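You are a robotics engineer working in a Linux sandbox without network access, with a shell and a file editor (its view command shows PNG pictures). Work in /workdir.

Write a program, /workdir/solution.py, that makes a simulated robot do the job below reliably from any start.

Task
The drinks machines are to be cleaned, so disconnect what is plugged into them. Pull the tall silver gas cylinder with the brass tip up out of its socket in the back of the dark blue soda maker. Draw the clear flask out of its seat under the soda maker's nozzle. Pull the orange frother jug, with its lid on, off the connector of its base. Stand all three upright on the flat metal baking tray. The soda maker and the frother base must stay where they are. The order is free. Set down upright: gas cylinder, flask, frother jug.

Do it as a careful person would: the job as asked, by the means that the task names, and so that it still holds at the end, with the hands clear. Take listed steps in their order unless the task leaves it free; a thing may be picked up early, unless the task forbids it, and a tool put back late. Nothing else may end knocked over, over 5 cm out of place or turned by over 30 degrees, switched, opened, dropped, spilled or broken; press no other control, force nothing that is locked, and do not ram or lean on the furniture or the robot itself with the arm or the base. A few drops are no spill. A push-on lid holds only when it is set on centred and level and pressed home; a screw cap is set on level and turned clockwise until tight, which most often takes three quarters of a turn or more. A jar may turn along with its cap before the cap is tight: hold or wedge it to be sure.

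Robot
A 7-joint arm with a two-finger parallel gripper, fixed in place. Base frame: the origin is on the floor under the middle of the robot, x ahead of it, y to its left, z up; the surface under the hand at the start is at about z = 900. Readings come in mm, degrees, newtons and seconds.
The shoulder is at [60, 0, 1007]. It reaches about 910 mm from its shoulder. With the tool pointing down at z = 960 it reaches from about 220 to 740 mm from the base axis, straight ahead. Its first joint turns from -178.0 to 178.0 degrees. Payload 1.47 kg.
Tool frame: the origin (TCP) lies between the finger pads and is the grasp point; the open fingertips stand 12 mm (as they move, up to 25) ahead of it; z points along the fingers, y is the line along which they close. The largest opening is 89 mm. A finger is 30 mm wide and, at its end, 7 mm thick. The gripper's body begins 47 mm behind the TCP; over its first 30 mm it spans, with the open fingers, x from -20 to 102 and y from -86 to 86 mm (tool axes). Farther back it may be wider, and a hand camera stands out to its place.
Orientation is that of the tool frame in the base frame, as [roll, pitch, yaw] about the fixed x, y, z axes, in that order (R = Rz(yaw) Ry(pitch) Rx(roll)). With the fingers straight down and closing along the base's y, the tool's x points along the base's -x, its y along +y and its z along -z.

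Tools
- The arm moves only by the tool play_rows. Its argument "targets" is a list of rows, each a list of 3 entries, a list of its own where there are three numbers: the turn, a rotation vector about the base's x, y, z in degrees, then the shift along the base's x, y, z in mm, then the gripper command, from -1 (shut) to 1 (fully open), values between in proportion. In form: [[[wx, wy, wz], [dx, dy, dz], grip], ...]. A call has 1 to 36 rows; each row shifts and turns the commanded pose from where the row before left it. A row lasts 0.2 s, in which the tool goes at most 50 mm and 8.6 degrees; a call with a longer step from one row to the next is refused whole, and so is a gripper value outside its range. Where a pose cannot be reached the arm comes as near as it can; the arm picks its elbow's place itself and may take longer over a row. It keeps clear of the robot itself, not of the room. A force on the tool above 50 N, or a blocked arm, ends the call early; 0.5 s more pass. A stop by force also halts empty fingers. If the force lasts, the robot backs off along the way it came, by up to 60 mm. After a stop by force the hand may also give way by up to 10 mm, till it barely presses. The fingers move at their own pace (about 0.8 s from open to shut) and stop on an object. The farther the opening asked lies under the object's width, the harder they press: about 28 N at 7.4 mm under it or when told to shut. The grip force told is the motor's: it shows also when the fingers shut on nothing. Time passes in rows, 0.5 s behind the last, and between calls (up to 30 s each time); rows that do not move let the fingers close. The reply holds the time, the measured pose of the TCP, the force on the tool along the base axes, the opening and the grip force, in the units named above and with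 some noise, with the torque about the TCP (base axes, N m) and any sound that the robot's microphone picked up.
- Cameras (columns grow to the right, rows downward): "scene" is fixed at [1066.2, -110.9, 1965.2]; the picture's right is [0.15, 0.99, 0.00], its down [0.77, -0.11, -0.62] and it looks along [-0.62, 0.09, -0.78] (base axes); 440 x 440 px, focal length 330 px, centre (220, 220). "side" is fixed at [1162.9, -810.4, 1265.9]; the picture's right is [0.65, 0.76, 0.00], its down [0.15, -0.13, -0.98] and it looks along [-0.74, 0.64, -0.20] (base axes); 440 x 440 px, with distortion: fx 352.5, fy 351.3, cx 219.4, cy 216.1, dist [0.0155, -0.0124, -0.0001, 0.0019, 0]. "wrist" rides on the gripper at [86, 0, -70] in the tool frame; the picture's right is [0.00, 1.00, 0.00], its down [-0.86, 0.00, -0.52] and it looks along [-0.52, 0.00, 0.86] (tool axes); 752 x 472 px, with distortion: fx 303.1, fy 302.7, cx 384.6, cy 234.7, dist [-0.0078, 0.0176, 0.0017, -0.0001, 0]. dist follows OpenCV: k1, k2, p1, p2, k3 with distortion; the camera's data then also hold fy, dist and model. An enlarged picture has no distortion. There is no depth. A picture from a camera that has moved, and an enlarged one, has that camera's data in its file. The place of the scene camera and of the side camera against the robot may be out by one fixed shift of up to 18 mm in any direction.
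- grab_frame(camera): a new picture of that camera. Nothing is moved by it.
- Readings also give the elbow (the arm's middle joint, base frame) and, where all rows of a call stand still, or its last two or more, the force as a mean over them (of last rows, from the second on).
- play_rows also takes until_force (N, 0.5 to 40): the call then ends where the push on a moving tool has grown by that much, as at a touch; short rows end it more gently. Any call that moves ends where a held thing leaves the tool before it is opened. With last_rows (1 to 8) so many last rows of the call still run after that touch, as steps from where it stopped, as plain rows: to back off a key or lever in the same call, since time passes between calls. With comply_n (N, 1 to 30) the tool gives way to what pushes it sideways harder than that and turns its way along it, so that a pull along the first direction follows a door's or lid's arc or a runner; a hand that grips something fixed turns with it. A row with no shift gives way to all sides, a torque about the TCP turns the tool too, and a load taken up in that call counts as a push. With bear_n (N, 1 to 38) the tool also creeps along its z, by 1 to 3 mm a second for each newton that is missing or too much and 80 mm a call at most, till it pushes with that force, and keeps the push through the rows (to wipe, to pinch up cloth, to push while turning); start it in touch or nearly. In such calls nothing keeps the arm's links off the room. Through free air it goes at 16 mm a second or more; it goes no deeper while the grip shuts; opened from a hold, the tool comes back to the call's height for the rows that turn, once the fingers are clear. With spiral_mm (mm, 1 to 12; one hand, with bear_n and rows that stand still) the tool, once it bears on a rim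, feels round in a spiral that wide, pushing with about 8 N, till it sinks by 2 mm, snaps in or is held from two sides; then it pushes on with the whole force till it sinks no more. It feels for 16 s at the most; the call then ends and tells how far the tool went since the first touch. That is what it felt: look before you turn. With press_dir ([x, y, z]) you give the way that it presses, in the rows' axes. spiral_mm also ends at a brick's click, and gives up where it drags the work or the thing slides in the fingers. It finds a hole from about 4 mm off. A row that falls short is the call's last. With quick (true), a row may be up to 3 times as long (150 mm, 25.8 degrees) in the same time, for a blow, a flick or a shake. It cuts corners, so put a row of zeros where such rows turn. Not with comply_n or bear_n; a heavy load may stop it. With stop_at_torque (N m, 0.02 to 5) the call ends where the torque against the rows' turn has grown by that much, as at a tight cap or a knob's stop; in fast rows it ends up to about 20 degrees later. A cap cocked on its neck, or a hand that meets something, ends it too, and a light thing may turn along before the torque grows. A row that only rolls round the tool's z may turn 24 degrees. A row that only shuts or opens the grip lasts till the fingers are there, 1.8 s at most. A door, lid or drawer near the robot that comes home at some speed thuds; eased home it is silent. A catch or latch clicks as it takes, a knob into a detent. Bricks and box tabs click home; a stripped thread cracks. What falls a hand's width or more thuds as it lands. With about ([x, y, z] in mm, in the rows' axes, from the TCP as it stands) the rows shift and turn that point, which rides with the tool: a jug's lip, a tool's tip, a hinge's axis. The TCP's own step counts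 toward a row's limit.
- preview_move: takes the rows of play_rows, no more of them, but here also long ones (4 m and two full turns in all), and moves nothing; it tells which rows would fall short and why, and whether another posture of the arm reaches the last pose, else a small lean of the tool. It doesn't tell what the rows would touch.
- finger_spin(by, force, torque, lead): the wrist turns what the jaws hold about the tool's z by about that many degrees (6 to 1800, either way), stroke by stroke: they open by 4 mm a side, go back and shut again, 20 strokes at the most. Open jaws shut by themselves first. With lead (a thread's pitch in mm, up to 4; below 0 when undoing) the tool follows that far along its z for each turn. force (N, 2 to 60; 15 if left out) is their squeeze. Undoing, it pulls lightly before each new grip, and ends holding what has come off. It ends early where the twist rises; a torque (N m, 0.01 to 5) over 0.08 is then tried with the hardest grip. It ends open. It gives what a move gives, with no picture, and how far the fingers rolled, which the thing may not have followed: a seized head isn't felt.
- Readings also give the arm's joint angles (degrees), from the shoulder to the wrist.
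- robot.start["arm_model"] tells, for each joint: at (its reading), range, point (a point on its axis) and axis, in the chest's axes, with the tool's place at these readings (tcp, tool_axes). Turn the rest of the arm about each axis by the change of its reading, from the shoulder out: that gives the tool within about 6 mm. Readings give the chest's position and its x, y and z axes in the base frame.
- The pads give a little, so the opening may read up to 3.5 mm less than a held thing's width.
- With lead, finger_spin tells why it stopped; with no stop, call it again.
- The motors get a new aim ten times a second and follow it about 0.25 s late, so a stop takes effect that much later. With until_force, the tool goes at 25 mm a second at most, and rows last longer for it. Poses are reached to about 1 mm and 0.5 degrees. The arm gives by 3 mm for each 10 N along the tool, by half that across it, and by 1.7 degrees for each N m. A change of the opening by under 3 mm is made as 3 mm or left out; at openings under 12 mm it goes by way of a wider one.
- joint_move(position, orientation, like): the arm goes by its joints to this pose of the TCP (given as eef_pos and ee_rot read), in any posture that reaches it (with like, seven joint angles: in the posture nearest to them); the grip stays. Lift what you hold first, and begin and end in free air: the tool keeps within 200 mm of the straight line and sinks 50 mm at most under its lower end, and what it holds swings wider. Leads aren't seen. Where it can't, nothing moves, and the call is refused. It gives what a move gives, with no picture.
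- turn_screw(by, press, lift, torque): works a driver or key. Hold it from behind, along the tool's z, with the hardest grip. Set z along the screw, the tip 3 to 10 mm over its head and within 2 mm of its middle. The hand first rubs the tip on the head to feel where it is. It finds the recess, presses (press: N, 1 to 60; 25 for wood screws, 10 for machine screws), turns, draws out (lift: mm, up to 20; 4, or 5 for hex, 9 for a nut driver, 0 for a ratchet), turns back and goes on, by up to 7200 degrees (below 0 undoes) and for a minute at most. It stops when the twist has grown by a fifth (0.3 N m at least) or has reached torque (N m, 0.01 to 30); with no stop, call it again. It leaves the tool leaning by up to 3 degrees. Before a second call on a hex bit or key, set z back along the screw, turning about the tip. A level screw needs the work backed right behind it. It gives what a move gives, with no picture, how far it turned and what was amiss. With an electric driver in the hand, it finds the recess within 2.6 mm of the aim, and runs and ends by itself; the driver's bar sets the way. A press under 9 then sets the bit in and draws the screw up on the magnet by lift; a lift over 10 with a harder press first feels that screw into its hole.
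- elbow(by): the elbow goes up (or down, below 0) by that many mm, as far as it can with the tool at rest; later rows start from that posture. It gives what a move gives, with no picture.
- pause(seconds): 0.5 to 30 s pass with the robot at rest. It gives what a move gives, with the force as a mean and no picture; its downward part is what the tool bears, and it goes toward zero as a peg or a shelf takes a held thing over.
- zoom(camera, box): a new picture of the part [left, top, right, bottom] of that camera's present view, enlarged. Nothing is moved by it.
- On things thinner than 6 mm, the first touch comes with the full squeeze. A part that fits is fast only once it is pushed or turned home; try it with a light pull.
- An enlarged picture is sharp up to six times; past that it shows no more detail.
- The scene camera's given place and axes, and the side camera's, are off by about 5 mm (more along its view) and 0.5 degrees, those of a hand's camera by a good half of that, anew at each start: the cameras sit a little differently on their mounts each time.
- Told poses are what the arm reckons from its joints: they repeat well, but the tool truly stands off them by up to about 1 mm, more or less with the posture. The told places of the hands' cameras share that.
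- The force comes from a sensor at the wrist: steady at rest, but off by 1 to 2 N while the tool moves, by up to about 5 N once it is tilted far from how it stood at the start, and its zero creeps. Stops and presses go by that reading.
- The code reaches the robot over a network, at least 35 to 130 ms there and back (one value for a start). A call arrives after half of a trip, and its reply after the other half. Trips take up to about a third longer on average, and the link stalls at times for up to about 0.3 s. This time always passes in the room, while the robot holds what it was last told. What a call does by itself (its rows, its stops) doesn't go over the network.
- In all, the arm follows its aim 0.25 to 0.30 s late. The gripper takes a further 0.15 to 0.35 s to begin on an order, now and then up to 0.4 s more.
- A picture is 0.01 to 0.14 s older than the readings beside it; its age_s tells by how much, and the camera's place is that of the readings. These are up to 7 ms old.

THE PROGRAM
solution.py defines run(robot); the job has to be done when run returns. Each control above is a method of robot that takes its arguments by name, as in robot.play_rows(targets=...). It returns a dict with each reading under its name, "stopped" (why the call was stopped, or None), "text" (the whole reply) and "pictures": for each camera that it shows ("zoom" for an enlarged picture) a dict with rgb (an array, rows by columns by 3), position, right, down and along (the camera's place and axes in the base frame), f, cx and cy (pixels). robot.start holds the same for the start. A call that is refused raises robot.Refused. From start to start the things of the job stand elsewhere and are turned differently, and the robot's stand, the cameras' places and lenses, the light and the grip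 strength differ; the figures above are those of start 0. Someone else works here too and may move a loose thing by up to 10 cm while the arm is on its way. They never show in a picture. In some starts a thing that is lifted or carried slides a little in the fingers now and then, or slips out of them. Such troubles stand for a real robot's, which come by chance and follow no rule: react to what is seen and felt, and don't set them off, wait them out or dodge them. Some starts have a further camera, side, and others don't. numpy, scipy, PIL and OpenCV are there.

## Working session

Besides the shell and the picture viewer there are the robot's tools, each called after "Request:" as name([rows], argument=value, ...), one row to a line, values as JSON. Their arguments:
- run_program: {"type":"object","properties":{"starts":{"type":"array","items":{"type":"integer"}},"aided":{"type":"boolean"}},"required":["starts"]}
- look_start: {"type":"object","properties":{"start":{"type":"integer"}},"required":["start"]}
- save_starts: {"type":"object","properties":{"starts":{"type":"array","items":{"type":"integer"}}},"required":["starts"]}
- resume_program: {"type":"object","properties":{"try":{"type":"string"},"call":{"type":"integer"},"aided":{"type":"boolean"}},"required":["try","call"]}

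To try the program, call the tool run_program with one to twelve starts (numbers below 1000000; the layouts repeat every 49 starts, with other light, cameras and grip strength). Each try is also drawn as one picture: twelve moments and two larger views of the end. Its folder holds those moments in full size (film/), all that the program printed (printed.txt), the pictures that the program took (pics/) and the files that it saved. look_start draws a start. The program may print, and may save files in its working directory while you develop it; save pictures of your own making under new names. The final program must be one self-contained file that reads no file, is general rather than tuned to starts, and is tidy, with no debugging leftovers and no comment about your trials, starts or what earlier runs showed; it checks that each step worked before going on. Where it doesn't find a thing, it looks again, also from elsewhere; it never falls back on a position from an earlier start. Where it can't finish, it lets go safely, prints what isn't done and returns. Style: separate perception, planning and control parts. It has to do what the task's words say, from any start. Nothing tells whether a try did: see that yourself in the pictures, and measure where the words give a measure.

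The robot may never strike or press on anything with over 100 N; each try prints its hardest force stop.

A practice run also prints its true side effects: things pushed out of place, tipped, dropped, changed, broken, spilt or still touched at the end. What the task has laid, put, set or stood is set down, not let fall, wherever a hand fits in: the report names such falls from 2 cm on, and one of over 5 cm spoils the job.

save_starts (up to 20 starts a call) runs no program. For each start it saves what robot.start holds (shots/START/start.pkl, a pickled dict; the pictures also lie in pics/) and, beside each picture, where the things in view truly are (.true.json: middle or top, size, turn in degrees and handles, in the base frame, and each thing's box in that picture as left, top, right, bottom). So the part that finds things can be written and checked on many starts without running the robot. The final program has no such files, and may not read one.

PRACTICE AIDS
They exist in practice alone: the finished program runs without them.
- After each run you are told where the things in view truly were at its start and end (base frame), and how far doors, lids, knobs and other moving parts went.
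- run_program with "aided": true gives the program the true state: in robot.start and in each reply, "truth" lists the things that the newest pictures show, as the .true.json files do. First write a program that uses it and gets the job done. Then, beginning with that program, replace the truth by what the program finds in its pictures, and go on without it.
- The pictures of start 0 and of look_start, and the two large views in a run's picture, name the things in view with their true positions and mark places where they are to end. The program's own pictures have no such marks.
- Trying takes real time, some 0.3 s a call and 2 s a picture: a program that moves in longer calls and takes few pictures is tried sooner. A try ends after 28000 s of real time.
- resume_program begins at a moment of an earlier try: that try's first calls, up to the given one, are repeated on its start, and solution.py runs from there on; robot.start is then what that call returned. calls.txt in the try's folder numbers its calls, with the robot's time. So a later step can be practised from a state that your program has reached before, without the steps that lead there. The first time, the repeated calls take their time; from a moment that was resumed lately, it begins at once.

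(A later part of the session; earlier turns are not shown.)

View /workdir/start0/pics/000_scene.png

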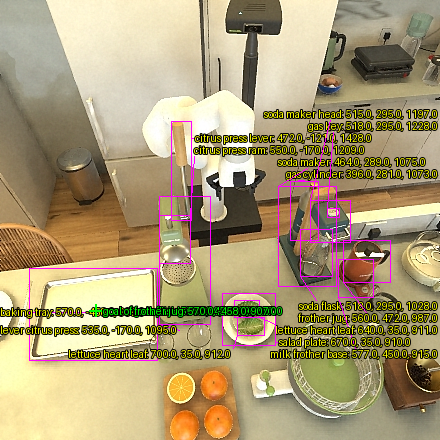

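View /workdir/start0/pics/000_side.png

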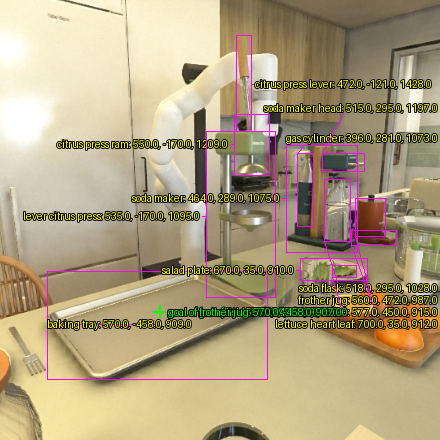

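```bash
cd /workdir && ls runs && grep -h -E "^@ (shut|lift|down|w|open|in) " runs/01[2-5]*/printed.txt | cut -c1-260 | head -60; cat dev/t_first.py dev/t_seq.py; ls runs/016_start1 runs/016_start1/pics | head -40
```

```text
003_start6
004_start4
005_start26
006_start1
006_start7
007_start4
008_start6
009_start26
010_start26
011_start26
012_start0
013_start13
013_start2
013_start26
013_start49
014_start2
014_start26
014_start49
015_start2
016_start1
016_start3
016_start4
016_start5
016_start8
016_start9
@ in play_rows 22.7 [549.1, 532.9, 1009.3] [179.8, -54.1, -10.1] F [-0.5, 0.0, 0.2] T [0.01, -0.02, 0.02] w 28.1 0.0  
@ shut play_rows 25.4 [548.9, 533.4, 1009.3] [-179.7, -54.1, -10.5] F [-0.5, -0.2, 0.3] T [0.17, -0.01, -0.04] w 12.1 27.6  
@ lift play_rows 27.0 [548.3, 533.7, 1019.5] [179.9, -53.7, -10.1] F [-0.8, 0.2, -3.6] T [0.31, 0.0, -0.01] w 12.1 28.1  
@ w pause 28.1 [548.9, 533.8, 1018.7] [179.8, -53.7, -10.1] F [-0.6, 0.1, -3.5] T [0.31, 0.03, 0.0] w 12.1 27.6  
@ lift play_rows 30.2 [549.0, 533.4, 1026.0] [179.8, -53.7, -10.0] F [-0.6, 0.2, -3.6] T [0.3, 0.03, -0.01] w 12.1 28.2  
@ w pause 31.4 [548.9, 533.5, 1026.1] [179.8, -53.7, -10.1] F [-0.6, 0.2, -3.8] T [0.29, 0.0, -0.02] w 12.1 28.1  
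@ lift play_rows 32.6 [548.8, 533.3, 1035.3] [179.8, -53.8, -10.1] F [-0.4, 0.1, -3.2] T [0.32, 0.06, 0.0] w 12.1 27.9  
@ w pause 33.7 [548.6, 533.3, 1034.6] [179.8, -53.7, -10.1] F [-0.4, 0.2, -3.7] T [0.3, 0.02, 0.0] w 12.1 27.6  
@ w pause 37.7 [491.8, 522.3, 1142.5] [-180.0, -53.9, -21.7] F [-0.7, 0.3, -3.3] T [0.31, -0.01, 0.0] w 12.1 28.1  
@ w pause 68.4 [498.3, -504.6, 1029.0] [-179.4, -53.8, 19.5] F [-0.5, -0.1, -3.7] T [0.25, 0.16, 0.0] w 12.1 28.0  
@ down play_rows 71.6 [498.6, -504.8, 1001.8] [-179.8, -53.9, 19.8] F [-0.3, -0.1, -2.3] T [0.12, 0.02, -0.03] w 12.1 28.7 stopped in row 12: the force on the tool changed by as much as was asked; the commanded pose now lies on the row's line, as far along as 
@ w pause 72.7 [498.7, -504.8, 1001.9] [-179.7, -53.9, 19.7] F [-0.5, -0.4, -2.8] T [0.17, 0.06, -0.03] w 12.1 27.8  
@ open play_rows 74.4 [498.7, -504.7, 1001.9] [-179.7, -53.9, 19.7] F [-0.3, -0.1, 0.0] T [0.03, -0.05, 0.01] w 28.4 0.0  
@ in play_rows 118.6 [519.9, 288.7, 1127.7] [-179.6, 75.0, -72.9] F [-0.1, -0.8, -0.3] T [0.07, -0.03, -0.08] w 62.4 0.1  
@ shut play_rows 120.5 [519.9, 288.7, 1127.8] [-179.4, 75.0, -72.7] F [-0.6, -1.0, -0.1] T [0.06, -0.06, -0.12] w 43.2 27.2  
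@ lift play_rows 121.7 [519.8, 288.9, 1132.2] [-179.4, 75.0, -72.7] F [-0.4, -0.6, 0.2] T [0.01, -0.05, -0.08] w 42.8 10.9  
@ w pause 122.8 [519.8, 288.9, 1132.2] [-179.2, 75.0, -72.5] F [-0.4, -0.8, -0.2] T [0.04, -0.07, -0.11] w 42.8 26.4  
@ lift play_rows 123.8 [519.8, 288.8, 1135.8] [-179.5, 75.0, -72.8] F [0.1, -0.4, -1.5] T [0.04, -0.03, -0.03] w 42.8 27.1  
@ w pause 125.0 [519.7, 288.9, 1135.7] [-179.5, 75.0, -72.8] F [0.1, -0.3, -1.7] T [0.06, -0.02, -0.03] w 42.8 26.8  
@ lift play_rows 126.0 [519.7, 288.8, 1139.7] [-179.5, 75.0, -72.8] F [-0.5, -0.7, -1.4] T [0.03, -0.05, -0.12] w 42.8 26.3  
@ w pause 127.2 [519.7, 288.9, 1140.1] [-179.5, 75.0, -72.8] F [-0.2, -0.4, -1.5] T [0.04, -0.04, -0.07] w 42.8 26.4  
@ w pause 140.3 [386.7, 156.6, 1334.8] [179.6, 75.0, -115.6] F [-0.5, -0.6, -1.3] T [0.03, -0.05, -0.04] w 42.8 26.6  
@ w pause 165.3 [613.6, -418.7, 1151.4] [-179.6, 75.1, -169.6] F [-1.1, 0.1, -0.9] T [0.0, 0.01, -0.05] w 40.8 27.6  
@ down play_rows 168.5 [613.4, -419.3, 1122.1] [-179.6, 75.2, -169.6] F [-0.7, 0.0, 0.5] T [0.0, -0.04, -0.02] w 40.8 27.7 stopped in row 12: the force on the tool changed by as much as was asked; the commanded pose now lies on the row's line, as far along as 
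@ w pause 169.6 [613.4, -419.3, 1122.1] [-179.5, 75.2, -169.6] F [-0.5, 0.2, 0.3] T [0.0, -0.03, -0.04] w 40.8 27.7  
@ open play_rows 171.5 [613.4, -419.3, 1122.1] [-179.5, 75.2, -169.6] F [-0.9, 0.0, 0.0] T [0.01, -0.05, -0.03] w 62.1 0.0  
@ in play_rows 195.4 [391.5, 277.6, 1212.5] [-179.9, -70.1, 31.2] F [-0.9, 0.0, 0.0] T [0.01, -0.06, -0.07] w 44.0 0.1  
@ shut play_rows 197.4 [391.1, 277.5, 1213.2] [-179.7, -70.2, 31.3] F [-0.2, 1.1, 2.5] T [0.08, -0.11, -0.05] w 23.6 27.7  
@ lift play_rows 200.0 [392.0, 277.9, 1231.5] [-179.8, -69.9, 31.4] F [-0.4, -0.1, -9.3] T [0.01, 0.0, -0.03] w 23.6 27.8  
@ w pause 201.1 [392.1, 277.8, 1231.3] [-179.9, -69.8, 31.5] F [-0.8, -0.2, -9.5] T [0.01, -0.04, -0.05] w 23.6 28.5  
@ lift play_rows 202.8 [391.4, 277.4, 1249.5] [180.0, -69.8, 31.6] F [-1.4, -0.6, -9.3] T [-0.01, -0.01, -0.05] w 23.6 27.7  
@ w pause 203.9 [391.7, 277.7, 1249.7] [-179.9, -69.9, 31.5] F [-0.7, -0.3, -9.7] T [0.03, -0.06, -0.03] w 23.6 27.8  
@ lift play_rows 205.6 [391.6, 278.4, 1266.9] [-179.9, -69.8, 31.4] F [-0.9, -0.2, -9.2] T [-0.01, -0.02, -0.06] w 23.6 28.1  
@ w pause 206.7 [391.6, 278.3, 1267.2] [180.0, -69.8, 31.5] F [-0.8, 0.1, -9.2] T [-0.03, -0.01, -0.09] w 23.6 28.3  
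@ w pause 211.3 [361.4, 223.2, 1408.6] [180.0, -70.2, 33.6] F [-0.8, -0.1, -9.3] T [0.0, -0.03, -0.06] w 23.6 27.8  
@ w pause 230.0 [495.3, -359.5, 1234.6] [179.4, -70.0, 20.0] F [-0.7, -0.1, -9.1] T [0.0, 0.01, -0.03] w 23.6 27.9  
@ down play_rows 233.8 [495.2, -360.4, 1197.3] [179.3, -70.1, 20.0] F [-0.3, -0.3, -6.5] T [0.01, -0.09, -0.03] w 23.6 27.8 stopped in row 15: the force on the tool changed by as much as was asked; the commanded pose now lies on the row's line, as far along as
@ w pause 234.9 [495.1, -360.3, 1197.3] [179.2, -70.1, 20.1] F [-0.8, 0.0, -8.4] T [-0.02, -0.05, -0.06] w 23.6 27.9  
@ open play_rows 236.8 [495.2, -359.4, 1197.3] [179.3, -70.1, 20.1] F [-0.9, 0.1, 0.1] T [0.01, -0.06, -0.06] w 44.0 0.1  
@ in play_rows 45.1 [452.8, 584.1, 1008.0] [179.8, -57.1, -14.9] F [0.4, -0.3, 1.4] T [0.06, 0.2, 0.03] w 27.6 0.1  
@ shut play_rows 46.9 [452.6, 584.2, 1007.6] [-179.8, -57.1, -15.4] F [-0.5, -0.7, 1.6] T [0.25, 0.17, 0.04] w 12.0 24.7  
@ in play_rows 19.9 [499.2, 533.7, 1010.1] [179.8, -53.9, -14.9] F [-1.6, 0.3, 1.4] T [0.04, 0.0, 0.0] w 28.2 0.0  
@ shut play_rows 21.7 [499.1, 533.8, 1009.8] [-179.8, -53.9, -15.2] F [-2.3, 0.6, 1.4] T [0.18, -0.03, -0.04] w 12.2 28.0  
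@ in play_rows 36.8 [499.3, 582.5, 1009.9] [179.9, -54.2, -10.2] F [-0.2, 0.0, 0.0] T [0.0, -0.02, 0.01] w 27.6 0.1  
@ shut play_rows 39.2 [499.3, 583.2, 1010.3] [-179.2, -53.5, -10.9] F [-0.4, -0.1, 0.0] T [0.32, 0.02, 0.03] w 12.0 28.0  
@ in play_rows 25.2 [548.8, 534.4, 1010.5] [179.8, -54.1, -14.9] F [-0.1, 0.2, 0.1] T [-0.01, 0.01, -0.03] w 28.4 0.0  
@ shut play_rows 27.1 [548.6, 534.6, 1010.2] [-179.6, -54.1, -15.3] F [-0.7, 0.7, 0.0] T [0.15, -0.02, -0.07] w 12.4 28.2  
@ in play_rows 19.7 [499.2, 533.5, 1010.0] [179.7, -53.9, -14.9] F [-1.7, 0.5, 1.4] T [0.02, -0.01, -0.02] w 28.2 0.0  
@ shut play_rows 21.5 [498.1, 534.0, 1009.9] [-179.0, -53.9, -15.9] F [-2.3, 0.3, 1.6] T [0.18, 0.0, -0.03] w 12.5 27.6  
@ lift play_rows 23.6 [498.7, 534.3, 1035.0] [179.9, -54.2, -15.0] F [-1.3, 0.2, -2.3] T [0.36, 0.08, 0.0] w 12.2 28.1  
@ w pause 28.0 [452.2, 534.7, 1163.2] [-180.0, -54.1, -4.3] F [-1.5, 0.2, -2.6] T [0.31, 0.11, -0.03] w 12.2 27.2  
@ w pause 60.9 [495.6, -487.4, 1028.3] [179.9, -54.2, -19.9] F [-1.7, 0.3, -2.4] T [0.36, 0.05, 0.01] w 12.2 28.1  
@ down play_rows 63.1 [496.0, -487.4, 1013.0] [179.5, -54.4, -19.7] F [-1.9, 0.4, -0.9] T [0.19, -0.05, 0.0] w 12.2 27.6 stopped in row 9: the force on the tool changed by as much as was asked; the commanded pose now lies on the row's line, as far along as the
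@ w pause 64.2 [496.1, -487.5, 1013.1] [179.5, -54.4, -19.7] F [-2.0, 0.1, -1.3] T [0.23, -0.02, 0.0] w 12.2 27.7  
@ open play_rows 66.0 [496.1, -487.5, 1013.1] [-179.6, -54.4, -20.4] F [-1.7, 0.1, 1.4] T [0.07, -0.02, 0.04] w 28.5 0.1  
@ in play_rows 142.8 [460.9, 72.1, 1126.5] [179.3, -79.9, -110.1] F [-0.3, 0.2, 1.5] T [0.26, -0.1, 0.0] w 62.4 0.1  
@ shut play_rows 145.1 [460.7, 72.7, 1127.0] [179.8, -79.9, -110.5] F [-0.3, 0.4, 1.5] T [0.24, -0.1, -0.01] w 43.5 27.3  
@ lift play_rows 146.5 [460.8, 72.6, 1136.4] [177.4, -80.5, -108.0] F [-4.3, 1.1, -8.4] T [-0.04, 0.1, 0.11] w 43.5 27.8  
@ w pause 155.9 [467.8, 251.6, 1278.9] [178.9, -79.7, -78.5] F [-1.1, 0.5, -27.5] T [1.21, -0.85, 0.11] w 43.5 27.7  
@ in play_rows 36.3 [499.3, 583.7, 1009.6] [-179.9, -54.0, -10.1] F [-0.1, 0.5, 0.0] T [-0.05, 0.0, -0.06] w 27.6 0.1  
exec(open('/workdir/dev/data.py').read())
import time
def show(K,B): return ' | '.join(f'{n[-4:]} '+(f'{err(K.things[n],b)[0]:4.1f} {err(K.things[n],b)[1]:5.1f} d{K.doubt(n):4.1f}' if n in K.things else 'MISS') for n,b in B.items())
def begin(V,B):
    K=Tracker();V=sorted(V,key=lambda v:v.camera)
    for n,b in B.items(): K.find(Thing(n,0,0,seated=b.seated),V)
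    return K,[(v.camera[:2],{n[-4:]:r[:3] for n,r in K.update(v).items() if r!='seen' or v.camera=='wrist'}) for v in V]
if __name__=='__main__':
  for i in map(int,sys.argv[1:]):
    V,B=first(i);t0=time.time()
    if i%2: V=[v for v in V if v.camera!='side']
    K,R=begin(V,B)
    print(f'{i:2d}',show(K,B),' '.join(c+':'+','.join(k+('' if x=='see' else '='+x) for k,x in r.items()) for c,r in R if r),f'{time.time()-t0:.0f}s',flush=True)
exec(open('/workdir/dev/t_first.py').read().split("if __name__")[0])
for d in sys.argv[1:]:
    V,B=survey('016_start'+d);n0=[i for i,v in enumerate(V) if v.camera=='wrist'][1]
    K,R=begin([v for v in V[:n0] if v.camera!='side'],B);print(d,show(K,B))
    for v in V[n0:]:
        t0=time.time();K.log=[];r=K.update(v);t1=time.time()-t0
        h='';f=K.things['frother base']
        if np.linalg.norm(v.eye-f.origin)<560 and r.get('frother base')=='seen':
            m=v.handle(f,K.others(f.name));h=f'H {m.thing.yaw} {m.rating:.2f}'
            if m.rating>0.45 and abs(wrapped(m.thing.yaw-f.yaw))>6: K.put(m.thing,4,5);K.update(v)
        print(' ',show(K,B),' '.join(f'{n[-4:]}:{a.rating:.2f}/{a.share:.1f}'+('' if r[n]=='seen' else r[n]) for c,n,a,w,re in K.log if n in r),h,f'{t1:.1f}s')
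    print('   ',K.errors['wrist'].round(1),K.errors['scene'].round(1))
runs/016_start1:
calls.txt
data.pkl
film
film.png
pics
printed.txt
solution.py

runs/016_start1/pics:
000_scene.json
000_scene.png
000_side.json
000_side.png
000_wrist.json
000_wrist.png
003_wrist.json
003_wrist.png
006_wrist.json
006_wrist.png
009_wrist.json
009_wrist.png
012_wrist.json
012_wrist.png
014_wrist.json
014_wrist.png
017_wrist.json
017_wrist.png
```

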